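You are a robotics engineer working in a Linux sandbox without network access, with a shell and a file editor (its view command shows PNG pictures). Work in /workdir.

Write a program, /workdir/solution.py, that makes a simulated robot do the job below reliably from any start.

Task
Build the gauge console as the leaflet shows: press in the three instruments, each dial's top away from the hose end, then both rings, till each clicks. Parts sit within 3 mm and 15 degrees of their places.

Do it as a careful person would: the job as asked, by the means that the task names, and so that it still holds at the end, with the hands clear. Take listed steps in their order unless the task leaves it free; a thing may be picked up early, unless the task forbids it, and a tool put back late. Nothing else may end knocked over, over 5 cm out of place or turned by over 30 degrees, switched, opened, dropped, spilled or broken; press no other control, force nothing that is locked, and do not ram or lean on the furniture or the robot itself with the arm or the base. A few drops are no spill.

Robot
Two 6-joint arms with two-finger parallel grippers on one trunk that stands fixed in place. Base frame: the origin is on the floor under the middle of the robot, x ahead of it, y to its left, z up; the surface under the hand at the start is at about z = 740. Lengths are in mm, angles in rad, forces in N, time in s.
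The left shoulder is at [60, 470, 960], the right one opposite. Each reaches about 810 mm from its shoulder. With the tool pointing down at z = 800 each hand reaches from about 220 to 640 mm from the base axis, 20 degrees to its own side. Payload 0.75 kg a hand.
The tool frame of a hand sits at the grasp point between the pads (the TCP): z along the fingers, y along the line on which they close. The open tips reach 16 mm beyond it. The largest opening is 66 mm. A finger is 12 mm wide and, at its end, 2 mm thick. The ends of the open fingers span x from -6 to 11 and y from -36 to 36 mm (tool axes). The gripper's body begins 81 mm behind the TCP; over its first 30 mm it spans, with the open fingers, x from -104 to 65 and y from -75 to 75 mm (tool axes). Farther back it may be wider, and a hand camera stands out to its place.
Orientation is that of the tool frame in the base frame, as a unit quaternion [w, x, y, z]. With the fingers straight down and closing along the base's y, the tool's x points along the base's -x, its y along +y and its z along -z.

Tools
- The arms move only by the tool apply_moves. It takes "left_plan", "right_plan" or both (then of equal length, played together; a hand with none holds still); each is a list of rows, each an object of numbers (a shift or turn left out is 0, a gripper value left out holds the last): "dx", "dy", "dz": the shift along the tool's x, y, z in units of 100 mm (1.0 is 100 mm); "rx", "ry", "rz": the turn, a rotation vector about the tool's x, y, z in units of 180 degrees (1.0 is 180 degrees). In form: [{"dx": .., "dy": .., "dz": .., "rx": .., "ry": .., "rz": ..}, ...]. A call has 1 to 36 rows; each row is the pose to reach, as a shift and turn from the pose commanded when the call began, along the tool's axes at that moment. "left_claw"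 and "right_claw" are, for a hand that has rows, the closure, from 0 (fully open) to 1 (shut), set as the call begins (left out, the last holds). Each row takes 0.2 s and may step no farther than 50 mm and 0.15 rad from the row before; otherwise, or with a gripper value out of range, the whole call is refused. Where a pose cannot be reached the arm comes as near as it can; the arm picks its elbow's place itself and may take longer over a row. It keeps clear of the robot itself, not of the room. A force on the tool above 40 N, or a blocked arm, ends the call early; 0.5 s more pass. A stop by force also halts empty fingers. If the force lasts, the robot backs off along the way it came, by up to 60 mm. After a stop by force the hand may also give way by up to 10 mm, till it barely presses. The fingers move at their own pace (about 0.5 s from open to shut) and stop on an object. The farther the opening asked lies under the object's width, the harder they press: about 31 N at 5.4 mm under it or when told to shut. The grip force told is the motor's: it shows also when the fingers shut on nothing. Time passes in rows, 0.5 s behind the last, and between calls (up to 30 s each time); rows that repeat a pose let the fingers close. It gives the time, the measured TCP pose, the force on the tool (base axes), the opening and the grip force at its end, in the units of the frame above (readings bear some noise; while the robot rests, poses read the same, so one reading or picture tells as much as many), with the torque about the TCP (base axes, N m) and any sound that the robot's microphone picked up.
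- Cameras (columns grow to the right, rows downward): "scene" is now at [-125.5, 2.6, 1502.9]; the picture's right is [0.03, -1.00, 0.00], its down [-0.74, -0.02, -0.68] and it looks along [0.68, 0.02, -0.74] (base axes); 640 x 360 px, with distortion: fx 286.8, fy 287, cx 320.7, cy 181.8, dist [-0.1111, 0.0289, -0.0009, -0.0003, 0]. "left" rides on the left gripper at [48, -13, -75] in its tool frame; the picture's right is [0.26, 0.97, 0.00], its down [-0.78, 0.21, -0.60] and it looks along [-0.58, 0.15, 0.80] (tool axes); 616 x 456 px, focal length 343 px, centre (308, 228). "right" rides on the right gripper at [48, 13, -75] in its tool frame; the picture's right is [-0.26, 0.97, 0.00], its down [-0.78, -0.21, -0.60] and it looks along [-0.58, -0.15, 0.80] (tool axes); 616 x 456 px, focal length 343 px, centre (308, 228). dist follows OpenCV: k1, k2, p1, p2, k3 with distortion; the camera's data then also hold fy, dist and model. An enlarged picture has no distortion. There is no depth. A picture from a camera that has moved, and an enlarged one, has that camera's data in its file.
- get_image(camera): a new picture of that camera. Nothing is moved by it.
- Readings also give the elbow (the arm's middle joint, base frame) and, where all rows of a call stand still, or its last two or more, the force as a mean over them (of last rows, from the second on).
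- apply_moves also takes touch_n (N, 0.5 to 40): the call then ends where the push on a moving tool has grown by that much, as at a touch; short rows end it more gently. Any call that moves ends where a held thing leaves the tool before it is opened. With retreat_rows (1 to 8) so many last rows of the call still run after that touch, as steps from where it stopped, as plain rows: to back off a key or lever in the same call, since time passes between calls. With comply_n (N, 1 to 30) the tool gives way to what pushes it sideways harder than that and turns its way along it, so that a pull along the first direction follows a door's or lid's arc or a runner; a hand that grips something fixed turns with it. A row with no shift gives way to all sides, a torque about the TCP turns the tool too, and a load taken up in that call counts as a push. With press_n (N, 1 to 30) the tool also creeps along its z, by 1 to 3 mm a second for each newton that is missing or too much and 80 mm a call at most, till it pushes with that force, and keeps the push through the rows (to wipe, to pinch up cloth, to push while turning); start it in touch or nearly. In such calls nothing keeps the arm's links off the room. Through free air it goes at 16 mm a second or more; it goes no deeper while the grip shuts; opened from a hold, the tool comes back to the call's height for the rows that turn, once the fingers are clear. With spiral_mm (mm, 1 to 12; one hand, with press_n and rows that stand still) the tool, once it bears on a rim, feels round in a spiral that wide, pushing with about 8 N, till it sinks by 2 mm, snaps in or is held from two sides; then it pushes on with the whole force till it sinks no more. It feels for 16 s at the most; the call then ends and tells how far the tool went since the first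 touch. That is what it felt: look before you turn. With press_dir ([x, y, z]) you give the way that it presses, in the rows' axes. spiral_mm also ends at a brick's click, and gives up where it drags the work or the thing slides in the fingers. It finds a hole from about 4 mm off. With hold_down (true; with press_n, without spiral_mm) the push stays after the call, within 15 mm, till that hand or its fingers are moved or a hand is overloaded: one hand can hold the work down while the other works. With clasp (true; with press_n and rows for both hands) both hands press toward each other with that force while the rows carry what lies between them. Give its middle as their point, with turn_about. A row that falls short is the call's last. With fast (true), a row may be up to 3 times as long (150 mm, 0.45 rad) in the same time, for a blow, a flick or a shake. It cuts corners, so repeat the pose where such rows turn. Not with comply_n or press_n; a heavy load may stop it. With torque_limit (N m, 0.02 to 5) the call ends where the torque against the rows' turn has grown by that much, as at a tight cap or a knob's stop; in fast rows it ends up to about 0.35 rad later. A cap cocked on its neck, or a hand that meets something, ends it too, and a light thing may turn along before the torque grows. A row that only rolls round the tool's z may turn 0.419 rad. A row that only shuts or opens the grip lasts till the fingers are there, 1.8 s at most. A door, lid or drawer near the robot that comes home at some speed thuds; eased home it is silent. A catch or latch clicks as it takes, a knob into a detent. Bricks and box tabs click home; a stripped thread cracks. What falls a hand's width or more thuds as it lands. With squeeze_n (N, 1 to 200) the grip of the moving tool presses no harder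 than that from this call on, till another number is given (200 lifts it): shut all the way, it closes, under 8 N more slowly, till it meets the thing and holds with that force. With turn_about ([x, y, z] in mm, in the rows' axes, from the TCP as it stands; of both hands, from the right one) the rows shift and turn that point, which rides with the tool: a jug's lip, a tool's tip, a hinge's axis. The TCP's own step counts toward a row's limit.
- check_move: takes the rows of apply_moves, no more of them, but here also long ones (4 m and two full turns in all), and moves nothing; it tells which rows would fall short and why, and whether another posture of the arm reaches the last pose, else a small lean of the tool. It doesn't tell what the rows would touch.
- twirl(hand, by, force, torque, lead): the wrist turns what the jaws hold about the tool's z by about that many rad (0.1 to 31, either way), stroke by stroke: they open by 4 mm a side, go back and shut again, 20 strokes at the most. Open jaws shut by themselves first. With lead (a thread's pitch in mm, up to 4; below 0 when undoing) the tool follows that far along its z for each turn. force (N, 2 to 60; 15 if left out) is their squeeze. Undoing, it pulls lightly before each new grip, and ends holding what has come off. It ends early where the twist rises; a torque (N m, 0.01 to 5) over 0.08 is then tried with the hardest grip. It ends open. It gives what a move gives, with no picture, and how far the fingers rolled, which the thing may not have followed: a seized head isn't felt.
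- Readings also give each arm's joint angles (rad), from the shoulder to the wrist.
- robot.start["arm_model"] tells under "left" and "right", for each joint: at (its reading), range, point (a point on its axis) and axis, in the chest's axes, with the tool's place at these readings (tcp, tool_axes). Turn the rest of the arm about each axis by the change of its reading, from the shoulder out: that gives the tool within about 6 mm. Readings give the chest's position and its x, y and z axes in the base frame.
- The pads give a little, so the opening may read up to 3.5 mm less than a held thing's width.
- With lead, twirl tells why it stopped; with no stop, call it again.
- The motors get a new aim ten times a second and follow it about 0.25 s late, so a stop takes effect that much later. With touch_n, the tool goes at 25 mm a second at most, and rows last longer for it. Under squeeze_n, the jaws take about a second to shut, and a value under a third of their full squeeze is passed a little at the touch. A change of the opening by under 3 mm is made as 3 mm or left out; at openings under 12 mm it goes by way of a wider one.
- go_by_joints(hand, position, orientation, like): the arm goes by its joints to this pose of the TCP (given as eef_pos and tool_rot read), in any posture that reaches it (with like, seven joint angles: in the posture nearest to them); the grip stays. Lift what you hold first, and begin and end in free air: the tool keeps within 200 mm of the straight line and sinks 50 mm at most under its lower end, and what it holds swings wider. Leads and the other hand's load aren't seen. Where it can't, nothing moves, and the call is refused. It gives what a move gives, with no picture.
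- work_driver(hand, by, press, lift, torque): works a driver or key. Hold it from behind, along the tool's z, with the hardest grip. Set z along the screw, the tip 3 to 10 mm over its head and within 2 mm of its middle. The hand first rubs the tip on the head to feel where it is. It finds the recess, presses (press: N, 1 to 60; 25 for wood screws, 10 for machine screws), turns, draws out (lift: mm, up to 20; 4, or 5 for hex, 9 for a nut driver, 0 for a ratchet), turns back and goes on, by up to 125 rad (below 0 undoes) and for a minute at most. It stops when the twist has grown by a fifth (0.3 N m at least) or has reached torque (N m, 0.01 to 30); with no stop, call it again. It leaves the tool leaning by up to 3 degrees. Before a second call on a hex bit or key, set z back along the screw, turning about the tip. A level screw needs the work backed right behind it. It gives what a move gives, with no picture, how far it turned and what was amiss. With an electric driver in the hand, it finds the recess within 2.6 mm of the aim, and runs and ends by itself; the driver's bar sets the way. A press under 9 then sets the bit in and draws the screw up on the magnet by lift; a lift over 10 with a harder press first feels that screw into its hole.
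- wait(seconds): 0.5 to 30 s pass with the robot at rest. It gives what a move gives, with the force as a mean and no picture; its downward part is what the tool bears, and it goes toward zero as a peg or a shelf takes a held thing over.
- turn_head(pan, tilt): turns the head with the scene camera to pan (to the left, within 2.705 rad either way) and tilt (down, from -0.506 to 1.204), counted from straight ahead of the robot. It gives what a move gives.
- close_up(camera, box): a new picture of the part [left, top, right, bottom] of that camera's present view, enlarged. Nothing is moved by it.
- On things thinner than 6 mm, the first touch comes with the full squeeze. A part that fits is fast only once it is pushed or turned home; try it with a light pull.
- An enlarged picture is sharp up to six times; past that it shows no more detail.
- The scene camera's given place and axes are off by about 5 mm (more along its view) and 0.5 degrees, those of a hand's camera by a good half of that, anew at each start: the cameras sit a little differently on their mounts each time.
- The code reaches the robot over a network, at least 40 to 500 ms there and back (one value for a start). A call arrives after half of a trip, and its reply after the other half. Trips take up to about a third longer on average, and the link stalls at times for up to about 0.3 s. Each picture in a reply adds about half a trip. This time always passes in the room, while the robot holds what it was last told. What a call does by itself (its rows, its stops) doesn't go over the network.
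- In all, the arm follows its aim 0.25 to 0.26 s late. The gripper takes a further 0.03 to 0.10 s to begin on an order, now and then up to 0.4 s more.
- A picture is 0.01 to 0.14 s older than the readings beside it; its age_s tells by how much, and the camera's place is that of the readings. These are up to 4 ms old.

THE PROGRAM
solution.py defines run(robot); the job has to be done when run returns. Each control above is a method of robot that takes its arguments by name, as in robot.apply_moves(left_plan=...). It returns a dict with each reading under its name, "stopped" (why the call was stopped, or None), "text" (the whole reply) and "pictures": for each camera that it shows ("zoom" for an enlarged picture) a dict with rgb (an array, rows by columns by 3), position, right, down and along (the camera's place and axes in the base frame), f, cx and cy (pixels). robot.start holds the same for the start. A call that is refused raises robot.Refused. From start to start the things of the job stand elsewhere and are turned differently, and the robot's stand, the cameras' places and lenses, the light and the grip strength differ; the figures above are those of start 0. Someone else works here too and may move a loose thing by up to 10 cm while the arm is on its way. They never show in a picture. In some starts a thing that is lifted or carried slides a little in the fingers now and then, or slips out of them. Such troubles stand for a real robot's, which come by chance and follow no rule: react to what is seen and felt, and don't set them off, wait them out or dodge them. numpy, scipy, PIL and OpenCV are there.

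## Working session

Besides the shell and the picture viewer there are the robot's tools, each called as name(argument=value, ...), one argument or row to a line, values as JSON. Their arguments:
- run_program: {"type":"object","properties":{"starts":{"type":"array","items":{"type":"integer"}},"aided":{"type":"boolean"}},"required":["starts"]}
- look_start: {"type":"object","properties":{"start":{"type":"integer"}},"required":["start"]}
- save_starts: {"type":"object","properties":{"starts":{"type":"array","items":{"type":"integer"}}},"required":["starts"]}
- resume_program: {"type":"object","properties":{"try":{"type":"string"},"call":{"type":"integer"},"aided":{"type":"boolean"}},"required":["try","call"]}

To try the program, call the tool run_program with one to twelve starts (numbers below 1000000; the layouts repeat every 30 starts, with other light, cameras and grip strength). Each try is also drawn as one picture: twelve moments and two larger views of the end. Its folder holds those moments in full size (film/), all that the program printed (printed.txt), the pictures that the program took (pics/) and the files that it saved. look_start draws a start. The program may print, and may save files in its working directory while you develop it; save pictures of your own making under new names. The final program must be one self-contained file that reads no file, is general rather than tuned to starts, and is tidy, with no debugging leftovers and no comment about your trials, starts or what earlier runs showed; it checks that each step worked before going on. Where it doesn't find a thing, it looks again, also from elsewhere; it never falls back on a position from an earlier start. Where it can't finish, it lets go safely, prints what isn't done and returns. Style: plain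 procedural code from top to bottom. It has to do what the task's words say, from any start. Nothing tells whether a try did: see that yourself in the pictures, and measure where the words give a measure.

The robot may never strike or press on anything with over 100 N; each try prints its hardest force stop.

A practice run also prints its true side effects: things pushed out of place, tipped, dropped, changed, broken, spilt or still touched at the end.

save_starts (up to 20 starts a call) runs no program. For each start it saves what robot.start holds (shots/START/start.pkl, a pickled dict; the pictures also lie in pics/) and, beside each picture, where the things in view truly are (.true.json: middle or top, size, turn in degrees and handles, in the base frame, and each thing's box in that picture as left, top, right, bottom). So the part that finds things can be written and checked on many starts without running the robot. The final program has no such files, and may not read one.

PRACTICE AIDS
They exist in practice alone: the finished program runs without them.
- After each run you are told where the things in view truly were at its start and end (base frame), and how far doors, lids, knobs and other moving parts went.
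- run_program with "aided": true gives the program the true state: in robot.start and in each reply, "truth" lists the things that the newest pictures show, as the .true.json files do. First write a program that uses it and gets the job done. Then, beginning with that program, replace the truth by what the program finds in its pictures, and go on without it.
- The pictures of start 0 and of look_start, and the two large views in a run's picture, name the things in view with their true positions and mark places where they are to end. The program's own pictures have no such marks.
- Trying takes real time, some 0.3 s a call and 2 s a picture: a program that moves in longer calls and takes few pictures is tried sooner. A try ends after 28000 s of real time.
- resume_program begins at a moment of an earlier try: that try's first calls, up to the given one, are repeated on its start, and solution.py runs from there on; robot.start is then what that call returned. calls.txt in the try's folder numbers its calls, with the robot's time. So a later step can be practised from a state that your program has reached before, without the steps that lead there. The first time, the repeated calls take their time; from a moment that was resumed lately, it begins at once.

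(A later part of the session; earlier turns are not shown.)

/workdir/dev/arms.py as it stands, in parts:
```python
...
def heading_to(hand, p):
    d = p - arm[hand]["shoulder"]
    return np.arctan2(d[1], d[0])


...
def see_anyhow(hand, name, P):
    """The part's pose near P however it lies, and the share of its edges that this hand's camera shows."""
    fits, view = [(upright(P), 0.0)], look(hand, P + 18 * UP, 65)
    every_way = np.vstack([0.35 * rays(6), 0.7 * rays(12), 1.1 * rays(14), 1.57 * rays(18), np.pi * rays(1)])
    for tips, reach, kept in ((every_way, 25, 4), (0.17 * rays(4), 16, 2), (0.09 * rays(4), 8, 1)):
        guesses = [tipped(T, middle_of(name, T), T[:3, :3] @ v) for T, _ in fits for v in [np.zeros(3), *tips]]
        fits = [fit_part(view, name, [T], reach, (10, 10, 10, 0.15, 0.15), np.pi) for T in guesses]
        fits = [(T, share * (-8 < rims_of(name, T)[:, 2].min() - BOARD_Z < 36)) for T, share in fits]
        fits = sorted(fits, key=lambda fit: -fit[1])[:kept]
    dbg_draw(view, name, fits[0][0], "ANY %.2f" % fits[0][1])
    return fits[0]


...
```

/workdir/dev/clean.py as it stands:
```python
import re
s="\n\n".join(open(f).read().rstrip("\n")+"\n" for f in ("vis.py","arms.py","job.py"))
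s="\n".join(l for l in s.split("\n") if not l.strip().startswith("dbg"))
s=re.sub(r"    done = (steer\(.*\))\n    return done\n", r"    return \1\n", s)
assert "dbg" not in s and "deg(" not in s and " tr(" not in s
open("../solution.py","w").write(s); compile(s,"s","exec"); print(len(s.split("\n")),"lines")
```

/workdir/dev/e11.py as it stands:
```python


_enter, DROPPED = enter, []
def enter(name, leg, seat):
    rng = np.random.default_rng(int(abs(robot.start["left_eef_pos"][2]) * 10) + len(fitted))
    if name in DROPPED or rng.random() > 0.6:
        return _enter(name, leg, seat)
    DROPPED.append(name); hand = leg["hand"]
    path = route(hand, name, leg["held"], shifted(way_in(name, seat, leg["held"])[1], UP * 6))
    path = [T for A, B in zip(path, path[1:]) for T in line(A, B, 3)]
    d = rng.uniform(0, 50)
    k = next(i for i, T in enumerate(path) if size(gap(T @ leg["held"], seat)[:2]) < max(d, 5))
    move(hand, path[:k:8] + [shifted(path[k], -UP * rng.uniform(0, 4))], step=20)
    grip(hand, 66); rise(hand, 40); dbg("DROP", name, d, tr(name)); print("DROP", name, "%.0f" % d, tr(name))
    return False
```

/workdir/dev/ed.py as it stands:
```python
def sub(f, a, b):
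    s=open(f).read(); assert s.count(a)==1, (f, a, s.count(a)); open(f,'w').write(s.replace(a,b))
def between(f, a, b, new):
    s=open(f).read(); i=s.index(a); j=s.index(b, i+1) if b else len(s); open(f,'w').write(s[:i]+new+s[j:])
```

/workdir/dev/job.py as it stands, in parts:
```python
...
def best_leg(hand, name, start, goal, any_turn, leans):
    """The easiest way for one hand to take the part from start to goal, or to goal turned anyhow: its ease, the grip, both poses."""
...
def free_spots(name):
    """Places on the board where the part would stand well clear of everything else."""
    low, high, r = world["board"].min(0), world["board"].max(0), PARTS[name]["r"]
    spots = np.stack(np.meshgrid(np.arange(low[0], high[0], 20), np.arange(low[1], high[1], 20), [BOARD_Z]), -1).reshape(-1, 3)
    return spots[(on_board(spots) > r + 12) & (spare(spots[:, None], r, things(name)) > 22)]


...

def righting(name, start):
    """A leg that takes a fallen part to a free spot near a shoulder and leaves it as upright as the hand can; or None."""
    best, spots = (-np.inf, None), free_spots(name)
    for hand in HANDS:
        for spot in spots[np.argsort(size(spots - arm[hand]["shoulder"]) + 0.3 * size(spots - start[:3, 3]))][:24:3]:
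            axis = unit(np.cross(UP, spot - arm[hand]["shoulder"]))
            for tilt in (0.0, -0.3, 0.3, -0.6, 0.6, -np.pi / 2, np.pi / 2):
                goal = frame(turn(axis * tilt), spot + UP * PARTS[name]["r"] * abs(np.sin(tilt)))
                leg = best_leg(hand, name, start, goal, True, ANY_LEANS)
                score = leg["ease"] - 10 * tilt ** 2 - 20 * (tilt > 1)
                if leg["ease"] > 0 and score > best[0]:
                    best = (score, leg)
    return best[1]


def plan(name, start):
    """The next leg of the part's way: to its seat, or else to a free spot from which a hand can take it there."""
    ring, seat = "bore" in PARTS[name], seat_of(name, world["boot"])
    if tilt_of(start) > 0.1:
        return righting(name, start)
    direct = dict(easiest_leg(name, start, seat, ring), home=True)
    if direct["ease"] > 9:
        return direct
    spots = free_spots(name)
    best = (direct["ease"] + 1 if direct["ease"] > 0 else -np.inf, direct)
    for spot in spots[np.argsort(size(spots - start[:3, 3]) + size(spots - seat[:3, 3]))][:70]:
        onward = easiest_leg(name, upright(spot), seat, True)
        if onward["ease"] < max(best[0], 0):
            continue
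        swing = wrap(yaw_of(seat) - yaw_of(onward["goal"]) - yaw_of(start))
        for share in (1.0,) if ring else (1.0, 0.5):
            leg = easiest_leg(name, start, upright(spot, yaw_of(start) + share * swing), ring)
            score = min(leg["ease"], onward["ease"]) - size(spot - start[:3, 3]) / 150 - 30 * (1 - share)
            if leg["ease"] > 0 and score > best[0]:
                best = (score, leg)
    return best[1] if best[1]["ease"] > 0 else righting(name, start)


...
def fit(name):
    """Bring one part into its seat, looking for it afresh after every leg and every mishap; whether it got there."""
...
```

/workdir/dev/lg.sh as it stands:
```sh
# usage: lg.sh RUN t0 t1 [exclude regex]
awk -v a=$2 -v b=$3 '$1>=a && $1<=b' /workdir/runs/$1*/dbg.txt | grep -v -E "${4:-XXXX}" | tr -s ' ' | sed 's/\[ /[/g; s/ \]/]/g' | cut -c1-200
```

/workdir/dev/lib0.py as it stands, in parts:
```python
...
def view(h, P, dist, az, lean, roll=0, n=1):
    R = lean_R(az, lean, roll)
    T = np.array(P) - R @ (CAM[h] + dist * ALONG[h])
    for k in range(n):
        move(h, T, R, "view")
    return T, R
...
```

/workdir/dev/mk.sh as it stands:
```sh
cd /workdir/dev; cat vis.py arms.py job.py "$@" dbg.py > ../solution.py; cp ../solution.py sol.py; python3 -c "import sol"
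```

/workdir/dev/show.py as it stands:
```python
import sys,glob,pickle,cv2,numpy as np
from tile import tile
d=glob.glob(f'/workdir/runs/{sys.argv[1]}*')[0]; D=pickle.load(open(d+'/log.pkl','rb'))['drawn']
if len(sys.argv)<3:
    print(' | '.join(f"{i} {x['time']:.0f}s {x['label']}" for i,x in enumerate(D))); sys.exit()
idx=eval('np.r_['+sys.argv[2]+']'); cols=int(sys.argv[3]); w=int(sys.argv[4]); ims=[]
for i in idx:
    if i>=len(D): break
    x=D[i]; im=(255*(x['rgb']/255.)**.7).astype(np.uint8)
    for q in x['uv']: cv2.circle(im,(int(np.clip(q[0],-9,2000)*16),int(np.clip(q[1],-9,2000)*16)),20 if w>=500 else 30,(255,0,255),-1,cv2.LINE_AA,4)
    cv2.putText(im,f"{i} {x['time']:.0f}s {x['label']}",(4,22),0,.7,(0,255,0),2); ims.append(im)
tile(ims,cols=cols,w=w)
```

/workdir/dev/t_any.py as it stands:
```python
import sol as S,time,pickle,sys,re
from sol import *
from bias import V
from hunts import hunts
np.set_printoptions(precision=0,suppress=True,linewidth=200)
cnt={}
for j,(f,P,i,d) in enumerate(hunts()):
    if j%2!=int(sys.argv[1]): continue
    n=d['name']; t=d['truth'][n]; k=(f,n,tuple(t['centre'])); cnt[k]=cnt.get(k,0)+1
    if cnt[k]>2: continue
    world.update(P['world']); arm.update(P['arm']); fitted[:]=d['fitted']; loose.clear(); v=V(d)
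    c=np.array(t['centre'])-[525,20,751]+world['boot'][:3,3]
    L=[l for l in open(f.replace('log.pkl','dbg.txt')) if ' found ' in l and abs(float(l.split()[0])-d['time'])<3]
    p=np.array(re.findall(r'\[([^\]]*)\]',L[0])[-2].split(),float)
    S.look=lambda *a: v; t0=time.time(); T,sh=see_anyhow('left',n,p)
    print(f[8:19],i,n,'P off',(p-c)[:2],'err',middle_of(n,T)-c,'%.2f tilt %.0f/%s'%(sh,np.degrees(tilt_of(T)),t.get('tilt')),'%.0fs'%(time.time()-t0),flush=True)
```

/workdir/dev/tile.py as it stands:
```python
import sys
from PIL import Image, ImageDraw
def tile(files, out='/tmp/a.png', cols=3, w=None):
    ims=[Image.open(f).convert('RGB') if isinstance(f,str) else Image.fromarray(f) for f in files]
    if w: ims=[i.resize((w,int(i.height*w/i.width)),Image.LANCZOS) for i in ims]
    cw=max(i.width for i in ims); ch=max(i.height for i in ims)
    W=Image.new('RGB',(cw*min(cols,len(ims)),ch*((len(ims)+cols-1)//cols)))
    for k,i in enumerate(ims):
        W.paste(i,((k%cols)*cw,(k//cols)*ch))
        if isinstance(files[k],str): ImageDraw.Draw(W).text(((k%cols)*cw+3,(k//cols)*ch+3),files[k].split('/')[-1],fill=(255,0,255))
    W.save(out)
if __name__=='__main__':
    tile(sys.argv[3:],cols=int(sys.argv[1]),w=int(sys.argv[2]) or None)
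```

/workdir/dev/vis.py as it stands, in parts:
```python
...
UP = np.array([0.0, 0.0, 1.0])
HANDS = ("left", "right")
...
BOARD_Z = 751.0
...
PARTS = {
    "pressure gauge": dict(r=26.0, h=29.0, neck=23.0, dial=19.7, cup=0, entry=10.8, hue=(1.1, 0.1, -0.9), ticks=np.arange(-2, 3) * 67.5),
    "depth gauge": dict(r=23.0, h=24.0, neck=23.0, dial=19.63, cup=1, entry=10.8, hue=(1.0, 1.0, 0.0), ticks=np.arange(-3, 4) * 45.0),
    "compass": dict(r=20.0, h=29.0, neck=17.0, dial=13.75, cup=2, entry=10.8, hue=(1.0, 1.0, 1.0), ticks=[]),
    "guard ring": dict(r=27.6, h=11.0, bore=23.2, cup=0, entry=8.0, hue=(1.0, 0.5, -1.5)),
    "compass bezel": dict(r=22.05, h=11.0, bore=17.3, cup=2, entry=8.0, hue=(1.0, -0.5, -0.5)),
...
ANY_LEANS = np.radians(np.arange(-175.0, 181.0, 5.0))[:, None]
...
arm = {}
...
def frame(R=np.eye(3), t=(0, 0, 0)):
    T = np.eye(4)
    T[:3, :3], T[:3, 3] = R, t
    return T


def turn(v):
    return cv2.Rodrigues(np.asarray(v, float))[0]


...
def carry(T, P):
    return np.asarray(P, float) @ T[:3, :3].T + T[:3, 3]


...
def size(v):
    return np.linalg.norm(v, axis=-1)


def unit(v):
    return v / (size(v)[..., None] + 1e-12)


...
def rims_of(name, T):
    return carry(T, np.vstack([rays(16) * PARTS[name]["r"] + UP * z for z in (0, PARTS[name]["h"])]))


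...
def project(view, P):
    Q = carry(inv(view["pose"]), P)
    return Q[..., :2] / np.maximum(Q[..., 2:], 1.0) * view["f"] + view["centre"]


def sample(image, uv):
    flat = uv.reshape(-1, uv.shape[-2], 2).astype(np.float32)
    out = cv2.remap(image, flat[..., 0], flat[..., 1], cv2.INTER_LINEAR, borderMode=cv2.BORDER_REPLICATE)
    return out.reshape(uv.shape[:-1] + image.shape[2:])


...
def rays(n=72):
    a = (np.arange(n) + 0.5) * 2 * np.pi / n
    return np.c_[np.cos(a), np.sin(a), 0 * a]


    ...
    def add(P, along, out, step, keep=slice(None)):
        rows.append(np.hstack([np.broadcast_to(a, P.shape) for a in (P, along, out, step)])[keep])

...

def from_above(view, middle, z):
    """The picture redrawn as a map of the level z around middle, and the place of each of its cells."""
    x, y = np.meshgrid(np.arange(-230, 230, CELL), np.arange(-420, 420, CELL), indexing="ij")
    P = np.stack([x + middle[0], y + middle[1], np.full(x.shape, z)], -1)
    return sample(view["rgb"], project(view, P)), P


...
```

```bash
cd /workdir/dev; sh mk.sh e11.py; grep -l "hover None" ../runs/0[12]*/dbg.txt | head -20
```

```text
../runs/018_start3/dbg.txt
../runs/019_start10/dbg.txt
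../runs/019_start5/dbg.txt
../runs/019_start8/dbg.txt
../runs/020_start13/dbg.txt
../runs/020_start14/dbg.txt
../runs/021_start14/dbg.txt
../runs/022_start17/dbg.txt
../runs/023_start22/dbg.txt
../runs/023_start27/dbg.txt
../runs/024_start33/dbg.txt
../runs/024_start35/dbg.txt
../runs/025_start30/dbg.txt
../runs/025_start34/dbg.txt
../runs/025_start37/dbg.txt
```

run_program(
  starts=[30,42,44,45,46,47],
  aided=true,
)

```text
start 30: the program ran to its end; ended at 1108 s after 467 calls; force stops 0; side effects: none; picture: runs/028_start30/film.png
truly, at the start (base frame, mm): pressure gauge capsule middle [530.0, 145.0, 765.0], turned -40.0 degrees; depth gauge capsule middle [510.0, -100.0, 763.0], turned -155.0 degrees; compass capsule middle [565.0, -175.0, 765.0], turned -60.0 degrees; gauge guard ring middle [590.0, 225.0, 756.0], turned 90.0 degrees; compass bezel middle [610.0, -95.0, 756.0], turned 90.0 degrees; console boot middle [560.0, 20.0, 760.0], turned -90.0 degrees; console job board middle [565.0, 20.0, 750.0], turned -90.0 degrees
truly, at the end (base frame, mm): pressure gauge capsule middle [524.0, 21.0, 772.0], turned -92.0 degrees; depth gauge capsule middle [582.0, 20.0, 769.0], turned -92.0 degrees; compass capsule middle [634.0, 18.0, 772.0], turned -92.0 degrees; gauge guard ring middle [524.0, 21.0, 785.0], turned 127.0 degrees; compass bezel middle [634.0, 18.0, 784.0], turned 76.0 degrees; blue hose middle [502.0, -405.0, 744.0]; red hose middle [502.0, -523.0, 744.0]; blue hose plug middle [608.0, -373.0, 747.0], turned -90.0 degrees; blue hose plug middle [608.0, -437.0, 747.0], turned -90.0 degrees; red hose plug middle [608.0, -555.0, 747.0], turned -90.0 degrees; green hose middle [503.0, -641.0, 744.0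]; green hose plug middle [608.0, -609.0, 747.0], turned -90.0 degrees; console boot middle [559.0, 20.0, 760.0], turned -91.0 degrees; console job board middle [565.0, 20.0, 750.0], turned -90.0 degrees; green hose plug middle [608.0, -673.0, 747.0], turned -90.0 degrees
DROP pressure gauge 50 T[528  73 775] -65 26
DROP depth gauge 45 T[561 -75 763] 128 180
DROP guard ring 11 T[531  42 777] 67 55
The console is built.

start 42: the program ran to its end; ended at 1027 s after 479 calls; force stops 0; side effects: none; picture: runs/028_start42/film.png
truly, at the start (base frame, mm): pressure gauge capsule middle [530.0, 145.0, 765.0], turned -40.0 degrees; depth gauge capsule middle [510.0, -100.0, 763.0], turned -155.0 degrees; compass capsule middle [565.0, -175.0, 765.0], turned -60.0 degrees; gauge guard ring middle [590.0, 225.0, 756.0], turned 90.0 degrees; compass bezel middle [610.0, -95.0, 756.0], turned 90.0 degrees; blue hose middle [502.0, -405.0, 744.0]; console boot middle [560.0, 20.0, 760.0], turned -90.0 degrees; console job board middle [565.0, 20.0, 750.0], turned -90.0 degrees; blue hose plug middle [607.0, -373.0, 747.0], turned -90.0 degrees; blue hose plug middle [607.0, -437.0, 747.0], turned -90.0 degrees; red hose middle [502.0, -523.0, 744.0]; red hose plug middle [607.0, -491.0, 747.0], turned -90.0 degrees
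truly, at the end (base frame, mm): pressure gauge capsule middle [522.0, 20.0, 772.0], turned -89.0 degrees; depth gauge capsule middle [580.0, 22.0, 769.0], turned -89.0 degrees; compass capsule middle [632.0, 23.0, 772.0], turned -92.0 degrees; gauge guard ring middle [522.0, 20.0, 785.0], turned 164.0 degrees; compass bezel middle [632.0, 23.0, 784.0], turned 67.0 degrees; blue hose middle [502.0, -405.0, 744.0]; red hose middle [502.0, -523.0, 744.0]; blue hose plug middle [607.0, -373.0, 747.0], turned -90.0 degrees; blue hose plug middle [607.0, -437.0, 747.0], turned -90.0 degrees; red hose plug middle [607.0, -491.0, 747.0], turned -90.0 degrees; green hose middle [502.0, -641.0, 744.0]; green hose plug middle [607.0, -609.0, 747.0], turned -90.0 degrees; console boot middle [558.0, 21.0, 760.0], turned -89.0 degrees; console job board middle [565.0, 20.0, 750.0], turned -90.0 degrees
DROP pressure gauge 44 T[521  67 776] -74 31
DROP depth gauge 5 T[583  21 776] -91 19
DROP compass 48 T[624 -37 765] -177 180
DROP guard ring 10 T[529  42 777] 73 55
The console is built.

start 44: the program ran to its end; ended at 592 s after 337 calls; force stops 0; side effects: none; picture: runs/028_start44/film.png
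truly, at the start (base frame, mm): pressure gauge capsule middle [530.0, 145.0, 765.0], turned -40.0 degrees; depth gauge capsule middle [510.0, -100.0, 763.0], turned -155.0 degrees; compass capsule middle [565.0, -175.0, 765.0], turned -60.0 degrees; gauge guard ring middle [590.0, 225.0, 756.0], turned 90.0 degrees; compass bezel middle [610.0, -95.0, 756.0], turned 90.0 degrees; yellow hose middle [502.0, -759.0, 744.0]; green hose middle [502.0, -641.0, 744.0]; black hose middle [502.0, -877.0, 744.0]; red hose middle [502.0, -523.0, 744.0]; console boot middle [560.0, 20.0, 760.0], turned -90.0 degrees; console job board middle [565.0, 20.0, 750.0], turned -90.0 degrees; yellow hose plug middle [607.0, -727.0, 747.0], turned -90.0 degrees; green hose plug middle [607.0, -673.0, 747.0], turned -90.0 degrees; yellow hose plug middle [607.0, -791.0, 747.0], turned -90.0 degrees; green hose plug middle [607.0, -609.0, 747.0], turned -90.0 degrees; black hose plug middle [607.0, -845.0, 747.0], turned -90.0 degrees
truly, at the end (base frame, mm): pressure gauge capsule middle [523.0, 20.0, 772.0], turned -91.0 degrees; depth gauge capsule middle [581.0, 20.0, 769.0], turned -89.0 degrees; compass capsule middle [633.0, 19.0, 772.0], turned -92.0 degrees; gauge guard ring middle [523.0, 20.0, 785.0], turned 62.0 degrees; compass bezel middle [633.0, 19.0, 784.0], turned 8.0 degrees; blue hose middle [502.0, -405.0, 744.0]; red hose middle [502.0, -523.0, 744.0]; blue hose plug middle [607.0, -373.0, 747.0], turned -90.0 degrees; blue hose plug middle [607.0, -437.0, 747.0], turned -90.0 degrees; red hose plug middle [607.0, -555.0, 747.0], turned -90.0 degrees; green hose middle [502.0, -641.0, 744.0]; green hose plug middle [607.0, -609.0, 747.0], turned -90.0 degrees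; console boot middle [558.0, 20.0, 760.0], turned -90.0 degrees; console job board middle [565.0, 20.0, 750.0], turned -90.0 degrees; green hose plug middle [607.0, -673.0, 747.0], turned -90.0 degrees
DROP pressure gauge 31 T[519  62 778] -84 41
DROP compass bezel 21 T[645 -47 756] -27 180
The console is built.

start 45: the program ran to its end; ended at 725 s after 389 calls; force stops 0; side effects: none; picture: runs/028_start45/film.png
truly, at the start (base frame, mm): pressure gauge capsule middle [530.0, 145.0, 765.0], turned -40.0 degrees; depth gauge capsule middle [510.0, -100.0, 763.0], turned -155.0 degrees; compass capsule middle [565.0, -175.0, 765.0], turned -60.0 degrees; gauge guard ring middle [590.0, 225.0, 756.0], turned 90.0 degrees; compass bezel middle [610.0, -95.0, 756.0], turned 90.0 degrees; console boot middle [560.0, 20.0, 760.0], turned -90.0 degrees; console job board middle [565.0, 20.0, 750.0], turned -90.0 degrees
truly, at the end (base frame, mm): pressure gauge capsule middle [524.0, 21.0, 772.0], turned -89.0 degrees; depth gauge capsule middle [582.0, 22.0, 769.0], turned -91.0 degrees; compass capsule middle [634.0, 22.0, 772.0], turned -90.0 degrees; gauge guard ring middle [524.0, 21.0, 785.0], turned 72.0 degrees; compass bezel middle [634.0, 22.0, 784.0], turned 92.0 degrees; blue hose middle [502.0, -405.0, 744.0]; red hose middle [502.0, -523.0, 744.0]; blue hose plug middle [607.0, -373.0, 747.0], turned -90.0 degrees; blue hose plug middle [607.0, -437.0, 747.0], turned -90.0 degrees; red hose plug middle [607.0, -491.0, 747.0], turned -90.0 degrees; green hose middle [502.0, -641.0, 744.0]; green hose plug middle [607.0, -609.0, 747.0], turned -90.0 degrees; console boot middle [559.0, 21.0, 760.0], turned -89.0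 degrees; console job board middle [565.0, 20.0, 750.0], turned -90.0 degrees
DROP pressure gauge 14 T[525  24 781] -85 26
DROP depth gauge 8 T[582  20 777] -94 26
DROP compass 3 T[634  25 777] -90 21
The console is built.

start 46: the program ran to its end; ended at 881 s after 447 calls; force stops 0; side effects: none; picture: runs/028_start46/film.png
truly, at the start (base frame, mm): pressure gauge capsule middle [530.0, 145.0, 765.0], turned -40.0 degrees; depth gauge capsule middle [510.0, -100.0, 763.0], turned -155.0 degrees; compass capsule middle [565.0, -175.0, 765.0], turned -60.0 degrees; gauge guard ring middle [590.0, 225.0, 756.0], turned 90.0 degrees; compass bezel middle [610.0, -95.0, 756.0], turned 90.0 degrees; yellow hose middle [502.0, -759.0, 744.0]; green hose middle [502.0, -641.0, 744.0]; console boot middle [560.0, 20.0, 760.0], turned -90.0 degrees; console job board middle [565.0, 20.0, 750.0], turned -90.0 degrees; black hose middle [502.0, -877.0, 744.0]; red hose middle [502.0, -523.0, 744.0]; yellow hose plug middle [607.0, -727.0, 747.0], turned -90.0 degrees; green hose plug middle [607.0, -673.0, 747.0], turned -90.0 degrees; yellow hose plug middle [607.0, -791.0, 747.0], turned -90.0 degrees; green hose plug middle [607.0, -609.0, 747.0], turned -90.0 degrees; black hose plug middle [607.0, -845.0, 747.0], turned -90.0 degrees
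truly, at the end (base frame, mm): pressure gauge capsule middle [523.0, 20.0, 772.0], turned -88.0 degrees; depth gauge capsule middle [581.0, 22.0, 769.0], turned -89.0 degrees; compass capsule middle [633.0, 23.0, 772.0], turned -90.0 degrees; gauge guard ring middle [523.0, 20.0, 785.0], turned 176.0 degrees; compass bezel middle [633.0, 23.0, 784.0], turned -5.0 degrees; blue hose middle [502.0, -405.0, 744.0]; red hose middle [502.0, -523.0, 744.0]; blue hose plug middle [607.0, -373.0, 747.0], turned -90.0 degrees; blue hose plug middle [607.0, -437.0, 747.0], turned -90.0 degrees; red hose plug middle [607.0, -555.0, 747.0], turned -90.0 degrees; green hose middle [502.0, -641.0, 744.0]; green hose plug middle [607.0, -609.0, 747.0], turned -90.0 degrees; console boot middle [558.0, 21.0, 760.0], turned -89.0 degrees; console job board middle [565.0, 20.0, 750.0], turned -90.0 degrees
DROP pressure gauge 22 T[526  41 783] -82 0
DROP depth gauge 31 T[565 -33 774] 172 90
DROP guard ring 38 T[535  53 775] 68 46
DROP compass bezel 38 T[611 -39 756] -16 180
The console is built.

start 47: the program ran to its end; ended at 1053 s after 472 calls; force stops 0; side effects: none; picture: runs/028_start47/film.png
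truly, at the start (base frame, mm): pressure gauge capsule middle [530.0, 145.0, 765.0], turned -40.0 degrees; depth gauge capsule middle [510.0, -100.0, 763.0], turned -155.0 degrees; compass capsule middle [565.0, -175.0, 765.0], turned -60.0 degrees; gauge guard ring middle [590.0, 225.0, 756.0], turned 90.0 degrees; compass bezel middle [610.0, -95.0, 756.0], turned 90.0 degrees; console boot middle [560.0, 20.0, 760.0], turned -90.0 degrees; console job board middle [565.0, 20.0, 750.0], turned -90.0 degrees; blue hose middle [502.0, -405.0, 744.0]; blue hose plug middle [607.0, -373.0, 747.0], turned -90.0 degrees
truly, at the end (base frame, mm): pressure gauge capsule middle [523.0, 20.0, 772.0], turned -90.0 degrees; depth gauge capsule middle [581.0, 21.0, 769.0], turned -89.0 degrees; compass capsule middle [633.0, 21.0, 772.0], turned -91.0 degrees; gauge guard ring middle [523.0, 20.0, 785.0], turned 20.0 degrees; compass bezel middle [633.0, 21.0, 784.0], turned -9.0 degrees; blue hose middle [502.0, -405.0, 744.0]; red hose middle [502.0, -523.0, 744.0]; blue hose plug middle [607.0, -373.0, 747.0], turned -90.0 degrees; blue hose plug middle [607.0, -437.0, 747.0], turned -90.0 degrees; red hose plug middle [607.0, -491.0, 747.0], turned -90.0 degrees; red hose plug middle [607.0, -555.0, 747.0], turned -90.0 degrees; green hose middle [502.0, -641.0, 744.0]; green hose plug middle [607.0, -609.0, 747.0], turned -90.0 degrees; console boot middle [559.0, 20.0, 760.0], turned -90.0 degrees; console job board middle [565.0, 20.0, 750.0], turned -90.0 degrees
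DROP pressure gauge 10 T[524  20 778] -88 17
DROP compass 11 T[636  20 779] -93 30
DROP guard ring 8 T[529  27 786] 75 26
DROP compass bezel 12 T[657 -53 756] 39 180
The console is built.
```

```bash
cd /workdir/dev; python3 clean.py; python3 sm.py 028; for r in 023_start22 023_start27 021_start14 020_start13; do echo $r; grep -B3 -A3 "hover None" ../runs/$r/dbg.txt | grep -v " mv " | tr -s ' ' | cut -c1-190; done
```

```text
1265 lines
30  | Pl@59 h..g[DROP 26] Fl Fr | Pls@122 h..g | Pl@178 h..gaaaa--i2(S 22.1 r0.08) | Drs@239 h..g | Dl@273 h..g[DROP 180] Fr Fr Fr Fr Fr Fr Fr | Drs@482 h? Fr | Dls@517 h..g Fl | Dls@579 h..g | Dl@629 h...gaa----i2(S 20.9 r0.07) | Crs@701 h...g | Cl@736 h..gaa--i1(S 25.1 r0.03) | Gl@799 h..g[DROP 55] Fl Fr Fl Fr | Gls@906 h..g | Gl@959 h..ga------i4(S 17.0 r0.23) | Brs@1017 h..g | Bl@1046 h..gaa---i2(S 23.9 r0.05) | t=1107.8 cpu 369.80
42  | Pl@58 h? | Pl@67 h..g[DROP 31] Fl | Pls@106 h..g | Pl@156 h..gaa--i3(S 23.0 r0.10) | Dl@214 h..g[DROP 19] Fl | Dls@254 h..g | Dl@303 h..gaa--i2(S 21.3 r0.03) | Crs@360 h...g | Cl@396 h..g[DROP 180] Fr | Crs@437 h..g Fr | Crs@497 h..g | Crs@550 h..g | Cl@587 h...ga------i3(S 19.9 r0.06) | Gl@666 h..g[DROP 55] F? F? F? F? Fl | Gls@809 h..g | Gl@863 h..ga-i8a---i3(S 22.2 r0.25) | Brs@931 h..g | Bl@962 h..gaa---i2(S 17.1 r0.11) | t=1026.7 cpu 251.07
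44  | Pl@58 h..g[DROP 41] Fl | Pls@95 h...g | Pl@150 h..gaaa--i1(S 23.1 r0.09) | Dr@207 h...gaaa---i1(S 18.2 r0.06) | Crs@274 h..g | Cl@305 h..gaa---i2(S 19.0 r0.03) | Gl@368 h..ga-----i3(S 16.6 r0.23) | Brs@426 h..g | Bl@456 h..g[DROP 180] | Brs@493 h..g | Bl@524 h...ga----i2(S 20.9 r0.06) | t=592.1 cpu 71.78
45  | Pl@59 h..g[DROP 26] Fl | Pls@96 h..g | Pl@146 h..gaa--i2(S 26.1 r0.09) | Dr@202 h..g[DROP 26] Fl | Dls@243 h..g | Dl@291 h..gaa----i1(S 26.9 r0.06) | Crs@354 h..g | Cl@384 h...g[DROP 21] Fl | Cls@431 h...g | Cls@483 h..g | Cl@515 h..ga---i1(S 21.6 r0.06) | Gl@576 h..ga---i3(S 24.9 r0.22) | Brs@632 h..g | Bl@662 h...ga---i3(S 20.5 r0.08) | t=724.9 cpu 127.50
46  | Pl@58 h..g[DROP 0] Fl | Pl@95 h..ga--i3(S 23.3 r0.11) | Dr@167 h..g[DROP 90] Fr Fl Fr Fl | Drs@275 h | Drs@303 h..g | Drs@335 h..g<  stopped in row 8 (right hand): the held thing left the tool; the com> | Drs@364 h? | Dl@377 h..g<  stopped in row 7 (left hand): the held thing left the tool; the comm> | Dl@407 h...ga----i1(S 18.4 r0.17) | Crs@472 h..g | Cl@502 h...ga----i2(S 22.6 r0.05) | Gl@571 h..g[DROP 46] Fl | Gls@610 h..g | Gl@669 h..ga----i3(S 20.8 r0.21) | Brs@727 h..g | Bl@755 h..g[DROP 180] | Brs@791 h..g | Bl@821 h..ga---i2(S 21.2 r0.07) | t=880.9 cpu 189.13
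47  | Pl@57 h? | Pl@65 h..g[DROP 17] Fl Fl Fl Fl Fl Fl Fl Fl Fl | Pls@346 h..g | Pl@394 h..ga--i2(S 25.3 r0.09) | Dr@447 h....ga---i1(S 17.4 r0.06) | Crs@511 h..g | Cl@542 h..g[DROP 30] Fl | Cls@585 h...g | Cls@640 h..g | Cl@671 h..ga---i1(S 24.0 r0.01) | Gl@731 h..g[DROP 26] Fl Fr | Gls@793 h..g | Gl@842 h..gaa--i3(S 18.1 r0.22) | Brs@895 h..g | Bl@924 h...g[DROP 180] | Brs@963 h..g | Bl@995 h..gaa---i2(S 22.1 r0.05) | t=1053.3 cpu 341.48
023_start22
 194.4 spots scene [('compass', [560, -180], 0.84), ('guard rin', [581, 219], 0.94), ('compass b', [602, -100], 0.93)]
 194.4 PLAN compass right stage ease 17.2 lean 10 [ 560.4 -180.95 751. ] [ 483.39 -122.12 751. ] 30 -30
 200.1 hover None T[ 500 -199 765] -54 0
 202.4 spots scene [('compass', [485, -208], 0.84), ('guard rin', [581, 219], 0.94), ('compass b', [602, -100], 0.94)]
 202.4 PLAN compass right stage ease 17.3 lean 10 [ 485.97 -208.57 751. ] [ 463.39 -122.12 751. ] 35 -6
023_start27
 58.3 spots scene [('pressure ', [531, 148], 0.78), ('depth gau', [510, -98], 0.8), ('compass', [561, -173], 0.73), ('guard rin', [586, 228], 0.94), ('compass b', [604, -92], 0.94)]
 58.3 PLAN pressure gauge left home ease 16.0 lean 20 [530.7 149.26 751. ] [524. 23.91 757.3 ] 50 -0
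 63.2 hover None T[494 225 765] -54 0
 65.6 spots scene [('pressure ', [495, 229], 0.76), ('depth gau', [510, -98], 0.79), ('compass', [561, -171], 0.73), ('guard rin', [586, 228], 0.94), ('compass b', [604, -92], 0.94)]
 65.6 PLAN pressure gauge left home ease 16.2 lean 20 [495.15 229.62 751. ] [524. 23.91 757.3 ] 36 -0
021_start14
 308.3 spots scene [('compass', [486, -109], 0.8), ('guard rin', [584, 233], 0.94), ('compass b', [603, -87], 0.93)]
 308.3 PLAN compass left home ease 8.7 lean 52 [ 484.99 -109.49 751. ] [631.33 27.67 757.3 ] -30 0
 314.9 hover None T[ 566 -156 765] -125 0
 318.9 spots scene [('compass', [564, -150], 0.81), ('guard rin', [584, 233], 0.93), ('compass b', [603, -87], 0.93)]
 318.9 PLAN compass right stage ease 17.7 lean 10 [ 562.57 -149.17 751. ] [504.83 -88.94 751. ] -35 -36
020_start13
 62.8 spots scene [('pressure ', [519, 140], 0.78), ('depth gau', [499, -106], 0.82), ('compass', [550, -179], 0.77), ('guard rin', [574, 220], 0.94), ('compass b', [594, -98], 0.92)]
 62.8 PLAN pressure gauge left home ease 15.6 lean 22 [517.57 140.8 751. ] [511.81 15.94 757.3 ] 50 -0
 68.1 hover None T[579 87 765] -39 0
 72.2 spots scene [('pressure ', [567, 82], 0.78), ('depth gau', [499, -106], 0.82), ('compass', [550, -179], 0.77), ('guard rin', [573, 218], 0.94), ('compass b', [594, -98], 0.92)]
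 72.2 PLAN pressure gauge left home ease 15.1 lean 26 [566.49 83. 751. ] [511.81 15.94 757.3 ] 51 -0
```

```bash
cd /workdir/dev; sh lg.sh 028_start47 70 360 "mv|spots" | head -16; echo; sh lg.sh 028_start30 285 530 "mv|spots" | head -16; echo; sh lg.sh 028_start42 680 812 "mv" | head; cat t_plan2.py
```

```text
 71.4 hover [0.38 0.01 0.62 -0.04 -0.05 -0.06] T[607 113 765] -42 0
 74.4 part [612.16 98.79 752.05] yaw 48 tilt 0.1 off [-6.81 2.26 17.72] T[607 113 765] -42 0
 76.9 part [611.61 98.78 751.43] yaw 48 tilt 0.1 off [-0.1 0.05 0.68] T[607 113 765] -42 0
 79.0 width 50.70 26.90
 80.5 grip by left [0.13 -0.07 -0.27 -0.1 0.27 -0.04] from planned [-0.03 0.01 -0.66 0.14 0.38 -0.47]
 86.0 boot by watcher [0.24 -0.52 -0.21 -0. -0.17 -0.15]
 93.4 DROP pressure gauge 10.15 T[524 20 778] -88 17
 103.6 found left [530.06 6.44 772.53] 0.85 tilt 161 [540.25 6.27 751.] T[524 20 778] -88 17
 134.3 found left [529.94 6.6 772.47] 0.89 tilt 162 [540.25 6.27 751.] T[524 20 778] -88 17
 165.6 found left [531.55 5.9 772.22] 0.87 tilt 158 [538.75 6.27 751.] T[524 20 778] -88 17
 195.7 found left [531.73 6.1 772.07] 0.88 tilt 157 [538.75 6.27 751.] T[524 20 778] -88 17
 226.1 found left [530.27 6.16 773.06] 0.93 tilt 162 [540.25 6.27 751.] T[524 20 778] -88 17
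 256.1 found left [529.9 6.43 772.64] 0.87 tilt 161 [540.25 6.27 751.] T[524 20 778] -88 17
 286.0 found left [529.73 6.27 772.44] 0.93 tilt 162 [540.25 6.27 751.] T[524 20 778] -88 17
 315.9 found left [531.46 6.82 771.85] 0.91 tilt 159 [538.75 6.27 751.] T[524 20 778] -88 17
 346.2 found left [528.53 6.18 778.68] 0.74 tilt 19 [540.25 6.27 751.] T[524 20 778] -88 17

 285.3 part [502.93 -52.67 751.19] yaw -18 tilt 0.1 off [-0.52 1.64 0.93] T[506 -56 763] -108 0
 287.4 width 44.50 33.40
 289.0 grip by left [1.32 -2.01 0.21 -0.32 -0.19 -0.08] from planned [1.35 -1.14 -1.04 -0.03 -0.02 0.24]
 294.6 boot by watcher [-0.08 0.01 -0.45 -0.01 -0.1 -0.04]
 301.0 DROP depth gauge 45.36 T[561 -75 763] 128 180
 311.2 found right [558.33 -71.66 763.79] 0.79 tilt 179 [551.76 -78.22 751.] T[561 -75 763] 128 180
 339.6 found right [558.65 -71.57 763.91] 0.83 tilt 178 [551.76 -78.22 751.] T[561 -75 763] 128 180
 367.8 found right [558.26 -71.49 763.39] 0.80 tilt 179 [551.76 -78.22 751.] T[561 -75 763] 128 180
 396.2 found right [557.98 -71.34 763.78] 0.84 tilt 179 [551.76 -78.22 751.] T[561 -75 763] 128 180
 425.1 found right [558.4 -71.49 763.93] 0.79 tilt 179 [551.76 -78.22 751.] T[561 -75 763] 128 180
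 454.1 found right [558.31 -71.42 763.6] 0.78 tilt 179 [551.76 -79.72 751.] T[561 -75 763] 128 180
 482.7 found right [558.91 -71.39 764.25] 0.83 tilt 178 [551.76 -78.22 751.] T[561 -75 763] 128 180
 482.7 PLAN depth gauge right stage ease 1.7 lean 130 [558.6 -71.31 776.25] [504.62 -92.51 774.] 151 139
 509.0 hover None T[492 -87 763] 131 180
 517.8 found right [489.01 -84.02 762.92] 0.84 tilt 179 [472.26 -93.22 751.] T[492 -87 763] 131 180
 517.8 PLAN depth gauge left stage ease 4.1 lean 125 [488.75 -83.98 774.92] [464.62 247.49 774.] 161 125

 680.5 grip by left [0.85 -0.15 0.43 -0.02 -0.69 -0.] from planned [-0.53 0.47 -0.24 0.07 -0.4 0.23]
 680.5 spots [('guard rin', [597, 231], 0.5), ('compass b', [609, -93], 0.96)]
 686.6 boot by watcher [-3.09 -0.55 0.09 -0.08 -0.2 1.4]
 686.6 below [0.01 -0.94 0.33 -0.34 0.31 0.72]
 696.6 DROP guard ring 9.74 T[529 42 777] 73 55
 702.7 spots [('guard rin', [516, 30], 0.15), ('compass b', [609, -93], 0.96)]
 707.1 found left None [538.15 41.62 751.] T[529 42 777] 73 55
 732.5 found right None [538.15 41.62 751.] T[529 42 777] 73 55
 756.7 found left None [596.65 230.62 751.] T[529 42 777] 73 55
 783.1 found right None [596.65 230.62 751.] T[529 42 777] 73 55
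import pickle,time,types,glob,sys
import sol
from sol import *
L={'pressure gauge':(5,125,50),'depth gauge':(-15,-120,-65),'compass':(40,-195,30),'guard ring':(65,205,0),'compass bezel':(85,-115,0)}
def show(n,leg):
    if leg is None: return n[:1]+' NONE'
    h=leg['hand']; g=leg['goal']; rooms=[posture(h,leg[k]@inv(leg['held']))[1] for k in ('start','goal')]
    if leg['home']: rooms+=[posture(h,shifted(way_in(n,g,leg['held'])[1],-UP*z)@inv(leg['held']))[1] for z in (0,12)]
    return '%s%s%s e%.0f l%.0f r%.2f'%(n[0].upper() if 'bez' not in n else 'B',h[0],'' if leg['home'] else 's',leg['ease'],np.degrees(np.arccos(-leg['held'][2,2])),min(rooms))
for f in sorted(glob.glob('../runs/%s*/log.pkl'%sys.argv[1])):
    P=pickle.load(open(f,'rb')); world.update(P['world']); arm.update(P['arm']); fitted[:]=[]; out=[]
    for n,(x,y,a) in L.items(): loose[n]=world['boot']@upright((x,y,0),np.radians(a))
    if len(sys.argv)>2:
        for n,c,t,to,k in (('pressure gauge',(2,46,26),35,88,0),('depth gauge',(61,0,27),30,177,1),('compass',(75,-15,32),0,0,2),('guard ring',(18,50,15),21,68,3),('guard ring',(14,41,23),43,74,3),('guard ring',(14,-41,23),43,-74,3),('compass bezel',(100,35,20),50,80,4),('compass bezel',(100,-35,20),50,-80,4)):
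            fitted[:]=list(PARTS)[:k]; keep=dict(loose)
            for m in fitted: loose.pop(m)
            c=carry(world['boot'],c); T=tipped(upright(c-UP*PARTS[n]['h']/2),c,np.radians(t)*np.array([-np.sin(np.radians(to)),np.cos(np.radians(to)),0]))
            out.append(show(n,plan(n,T))); loose.update(keep)
    else:
      for n in PARTS:
        for k in range(3):
            leg=plan(n,loose[n]); out.append(show(n,leg))
            if leg is None: break
            loose[n]=leg['goal']
            if leg['home']: fitted.append(n); loose.pop(n); break
    print(f[12:19],' | '.join(out))
```

```bash
cd /workdir/dev; python3 show.py 028_start42 | tr '|' '\n' | grep ANY | tr '\n' ' '; I=$(python3 show.py 028_start42 | tr '|' '\n' | grep ANY | awk '$2+0>700{print $1}' | tr '\n' ',' | sed 's/,$//'); echo $I; python3 show.py 028_start42 $I 3 420
```

```text
 25 107s ANY 0.77   53 255s ANY 0.92   90 438s ANY 0.72   98 498s ANY 0.76   135 707s ANY 0.40   136 732s ANY 0.41   137 757s ANY 0.07   138 783s ANY 0.08   139 810s ANY 0.88  135,136,137,138,139
```

View /tmp/a.png

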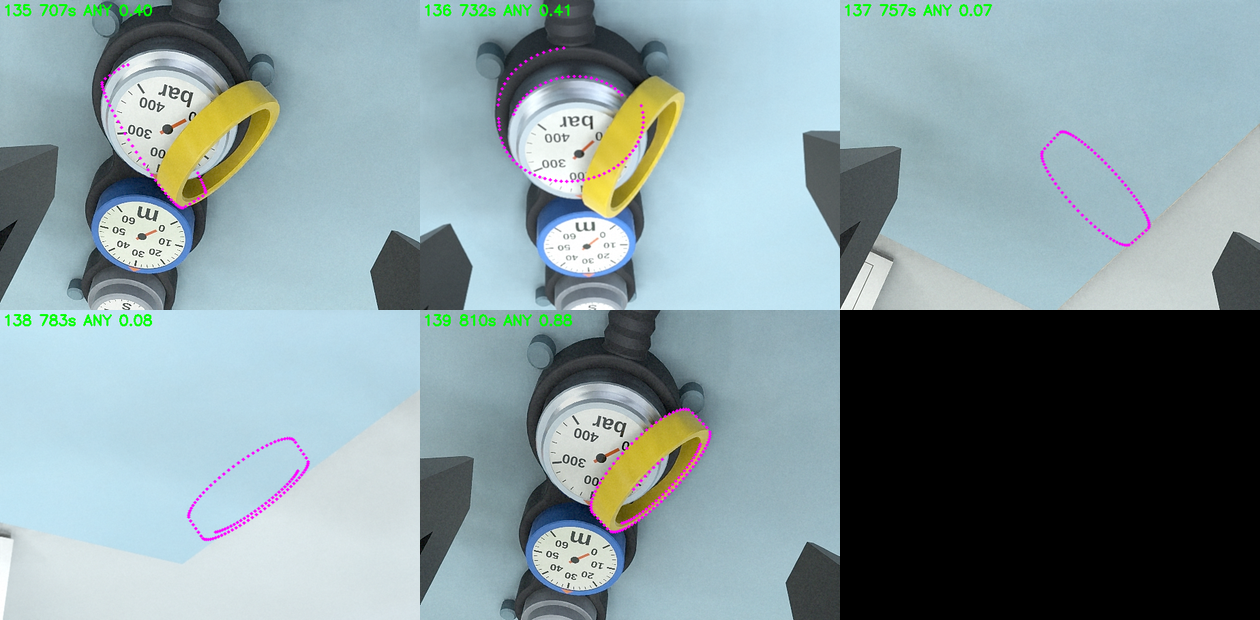

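```bash
cd /workdir/dev; python3 - <<'E'
from ed import *
sub('vis.py','''def from_above(view, middle, z):''','''def likeness(view, name, T):
    """How far the picture bears the pose out: the part is near the board, a ring shows its colour, an underside is blank."""
    part = PARTS[name]
    if not -8 < rims_of(name, T)[:, 2].min() - BOARD_Z < 36:
        return 0.0
    if "bore" in part:
        rgb = sample(view["rgb"], project(view, carry(T, rays() * (part["r"] - 2) + UP * part["h"] / 2)))
        tint = (rgb - rgb.mean(1, keepdims=True)) @ unit(np.array(part["hue"])) / (rgb.max(1) + 10)
        return min(1.0, np.mean(tint > 0.25) / 0.7)
    grey = sample(view["soft"], project(view, carry(T, rays() * np.arange(1, part["r"] - 5)[:, None, None]))).mean(2)
    underside_shows = unit(view["pose"][:3, 3] - T[:3, 3]) @ T[:3, 2] < -0.35
    return float(not underside_shows or np.percentile(grey, 2) > 0.85 * np.median(grey))


def from_above(view, middle, z):''')
sub('arms.py','''        fits = [(T, share * (-8 < rims_of(name, T)[:, 2].min() - BOARD_Z < 36)) for T, share in fits]
        fits = sorted(fits, key=lambda fit: -fit[1])[:kept]
''','''        fits = sorted(((T, share * likeness(view, name, T)) for T, share in fits), key=lambda fit: -fit[1])[:kept]
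''')
between('job.py','def righting','def plan','''def righting(name, start):
    """A leg that takes a fallen part to a free spot near a shoulder and leaves it as upright as the hand can; or None."""
    best, spots = (-np.inf, None), free_spots(name)
    postures = [(tilt, 0.0) for tilt in (0.0, -0.3, 0.3, -0.6, 0.6)] + [(-np.pi / 2, aside) for aside in np.arange(-3, 5) * np.pi / 4]
    for hand in HANDS:
        for spot in spots[np.argsort(size(spots - arm[hand]["shoulder"]) + 0.3 * size(spots - start[:3, 3]))][:24:3]:
            for tilt, aside in postures:
                axis = turn(UP * (heading_to(hand, spot) + aside))[:, 1]
                goal = frame(turn(axis * tilt), spot + UP * PARTS[name]["r"] * abs(np.sin(tilt)))
                leg = best_leg(hand, name, start, goal, True, ANY_LEANS)
                score = leg["ease"] - 10 * tilt ** 2 - 6 * abs(aside)
                if leg["ease"] > 0 and score > best[0]:
                    best = (score, leg)
    return best[1]


''')
E
sh mk.sh; python3 clean.py; cat > hunts.py <<'E'
import pickle,glob,numpy as np
def hunts():
    for f in sorted(glob.glob('../runs/025_*/log.pkl')+glob.glob('../runs/028_*/log.pkl')):
        P=pickle.load(open(f,'rb')); D=P['drawn']; seen=set()
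        for i,d in enumerate(D[:-2]):
            if d['name'] in d['truth'] and (d['label'].startswith('ANY') or '025' in f and all(D[i+k]['time']==d['time'] and D[i+k]['name']==d['name'] and (D[i+k]['pose']==d['pose']).all() for k in (1,2)) and not (D[i-1]['pose']==d['pose']).all()):
                key=(d['name'],tuple(d['truth'][d['name']]['centre']),tuple((d['pose'][:3,3]/30).round()))
                if key not in seen: seen.add(key); yield f,P,i,d
E
sed -i 's/if cnt\[k\]>2: continue/if cnt[k]>1: continue/' t_any.py; export OMP_NUM_THREADS=1; (python3 t_any.py 0 > /tmp/o0 & python3 t_any.py 1 > /tmp/o1; wait); sort /tmp/o0 /tmp/o1 | sed 's/P off//; s/start//' | tr -s ' '
```

```text
1279 lines
025_30 23 pressure gauge [6. 5.] err [-1. 0. 1.] 0.75 tilt 24/24 20s
025_30 26 pressure gauge [6. 5.] err [ 0. -0. -0.] 0.68 tilt 24/24 21s
025_32 109 compass [11. 1.] err [-0. -0. 1.] 0.84 tilt 1/0 20s
025_32 22 pressure gauge [16. -2.] err [-0. -1. 1.] 0.72 tilt 40/40 20s
025_32 71 depth gauge [25. 3.] err [-0. 1. 1.] 0.81 tilt 28/28 19s
025_34 31 pressure gauge [23. -1.] err [ 0. -0. 1.] 0.77 tilt 0/0 19s
025_34 54 depth gauge [-15. -1.] err [-1. -1. -0.] 0.91 tilt 90/90 17s
025_34 92 compass [-22. 6.] err [ 1. -2. -1.] 0.79 tilt 178/180 20s
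025_34 95 compass [-22. 6.] err [ 0. -1. -1.] 0.75 tilt 178/180 18s
025_36 107 compass [ 5. -1.] err [-1. 1. 1.] 0.89 tilt 25/25 19s
025_36 22 pressure gauge [23. -0.] err [-0. -0. 1.] 0.69 tilt 0/0 18s
025_36 25 pressure gauge [23. -0.] err [ 0. -0. 0.] 0.77 tilt 1/0 19s
025_36 33 pressure gauge [21. -1.] err [-1. 0. 1.] 0.70 tilt 0/0 20s
025_36 56 depth gauge [14. 3.] err [-1. 1. 1.] 0.70 tilt 16/16 18s
025_36 59 depth gauge [14. 3.] err [ 0. 0. -0.] 0.73 tilt 16/16 18s
025_36 97 compass [ 8. -1.] err [ 0. 0. -0.] 0.76 tilt 37/37 19s
025_37 37 depth gauge [15. 1.] err [-2. -0. 2.] 0.72 tilt 0/0 18s
025_37 81 guard ring [-13. 6.] err [-1. -0. 3.] 0.66 tilt 43/43 19s
025_37 84 guard ring [-13. 6.] err [-1. -0. 1.] 0.76 tilt 43/43 19s
028_30 135 guard ring [12. -2.] err [-1. -0. 3.] 0.63 tilt 55/55 17s
028_30 136 guard ring [12. -2.] err [ 31. -24. -7.] 0.18 tilt 31/55 17s
028_30 22 pressure gauge [13. -0.] err [-0. -1. 1.] 0.69 tilt 26/26 18s
028_30 23 pressure gauge [13. -0.] err [ 0. -1. -0.] 0.76 tilt 26/26 19s
028_30 61 depth gauge [-6. -7.] err [ 0. -0. 1.] 0.81 tilt 179/180 17s
028_30 76 depth gauge [-17. -10.] err [-0. -1. -0.] 0.86 tilt 179/180 18s
028_30 84 depth gauge [-13. -8.] err [-0. 1. 1.] 0.79 tilt 90/90 18s
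028_42 135 guard ring [ 9. -1.] err [-4. -6. 2.] 0.34 tilt 91/55 17s
028_42 136 guard ring [ 9. -1.] err [-3. -4. 2.] 0.54 tilt 80/55 17s
028_42 25 pressure gauge [12. 2.] err [-0. 1. -1.] 0.77 tilt 31/31 19s
028_42 53 depth gauge [ 7. -1.] err [0. 1. 0.] 0.90 tilt 19/19 17s
028_42 90 compass [-22. 9.] err [1. 0. 1.] 0.70 tilt 178/180 20s
028_42 98 compass [-9. 6.] err [ 1. -1. 3.] 0.76 tilt 90/90 19s
028_44 22 pressure gauge [18. 0.] err [ 1. -0. -1.] 0.74 tilt 41/41 20s
028_45 22 pressure gauge [ 7. -1.] err [-0. -1. -0.] 0.79 tilt 26/26 20s
028_45 50 depth gauge [ 8. -1.] err [-1. -1. 0.] 0.72 tilt 25/26 17s
028_45 87 compass [ 9. -0.] err [-0. -2. 1.] 0.91 tilt 21/21 18s
028_46 112 guard ring [0. 1.] err [-1. -0. 2.] 0.74 tilt 47/46 19s
028_46 22 pressure gauge [23. -0.] err [-1. 0. 1.] 0.72 tilt 0/0 19s
028_46 41 depth gauge [-15. 3.] err [-1. -0. 1.] 0.69 tilt 90/90 17s
028_46 42 depth gauge [-15. 3.] err [-0. -0. 1.] 0.67 tilt 90/90 18s
028_47 126 guard ring [18. -1.] err [-0. 0. 1.] 0.65 tilt 26/26 17s
028_47 127 guard ring [18. -1.] err [0. 0. 1.] 0.61 tilt 26/26 16s
028_47 25 pressure gauge [13. -0.] err [-6. 3. 10.] 0.45 tilt 11/17 20s
028_47 31 pressure gauge [11. -0.] err [-1. 1. 4.] 0.47 tilt 17/17 19s
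028_47 89 compass [ 7. -2.] err [ 0. -2. 0.] 0.90 tilt 30/30 19s
```

```bash
cd /workdir/dev; python3 - <<'E'
from ed import *
sub('arms.py','''((every_way, 25, 4), (0.17 * rays(4), 16, 2), (0.09 * rays(4), 8, 1))''','''((every_way, 25, 4), (0.26 * rays(6), 16, 3), (0.15 * rays(4), 16, 2), (0.08 * rays(5), 16, 1))''')
E
sh mk.sh; python3 clean.py; sed -e 's/^    n=d\[.name.\]; t=/    if (f[8:19],i) not in (("028_start47",25),("028_start47",31),("028_start42",135),("028_start42",136),("028_start30",135),("028_start30",136),("028_start47",126),("028_start47",127)): continue\n&/' t_any.py > t_any2.py;  export OMP_NUM_THREADS=1; (python3 t_any2.py 0 > /tmp/o0 & python3 t_any2.py 1 > /tmp/o1; wait); sort /tmp/o0 /tmp/o1 | sed 's/P off//; s/start//' | tr -s ' '
```

```text
1279 lines
028_30 135 guard ring [12. -2.] err [-1. -0. 4.] 0.64 tilt 56/55 23s
028_30 136 guard ring [12. -2.] err [ 26. -24. -5.] 0.18 tilt 35/55 23s
028_42 135 guard ring [ 9. -1.] err [-1. -1. 1.] 0.68 tilt 97/55 23s
028_42 136 guard ring [ 9. -1.] err [-3. -4. 1.] 0.61 tilt 81/55 21s
028_47 126 guard ring [18. -1.] err [-0. 0. 1.] 0.66 tilt 26/26 23s
028_47 127 guard ring [18. -1.] err [-0. 0. 2.] 0.62 tilt 27/26 23s
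028_47 25 pressure gauge [13. -0.] err [ 1. -0. 1.] 0.74 tilt 19/17 25s
028_47 31 pressure gauge [11. -0.] err [ 1. -0. 1.] 0.78 tilt 17/17 25s
```

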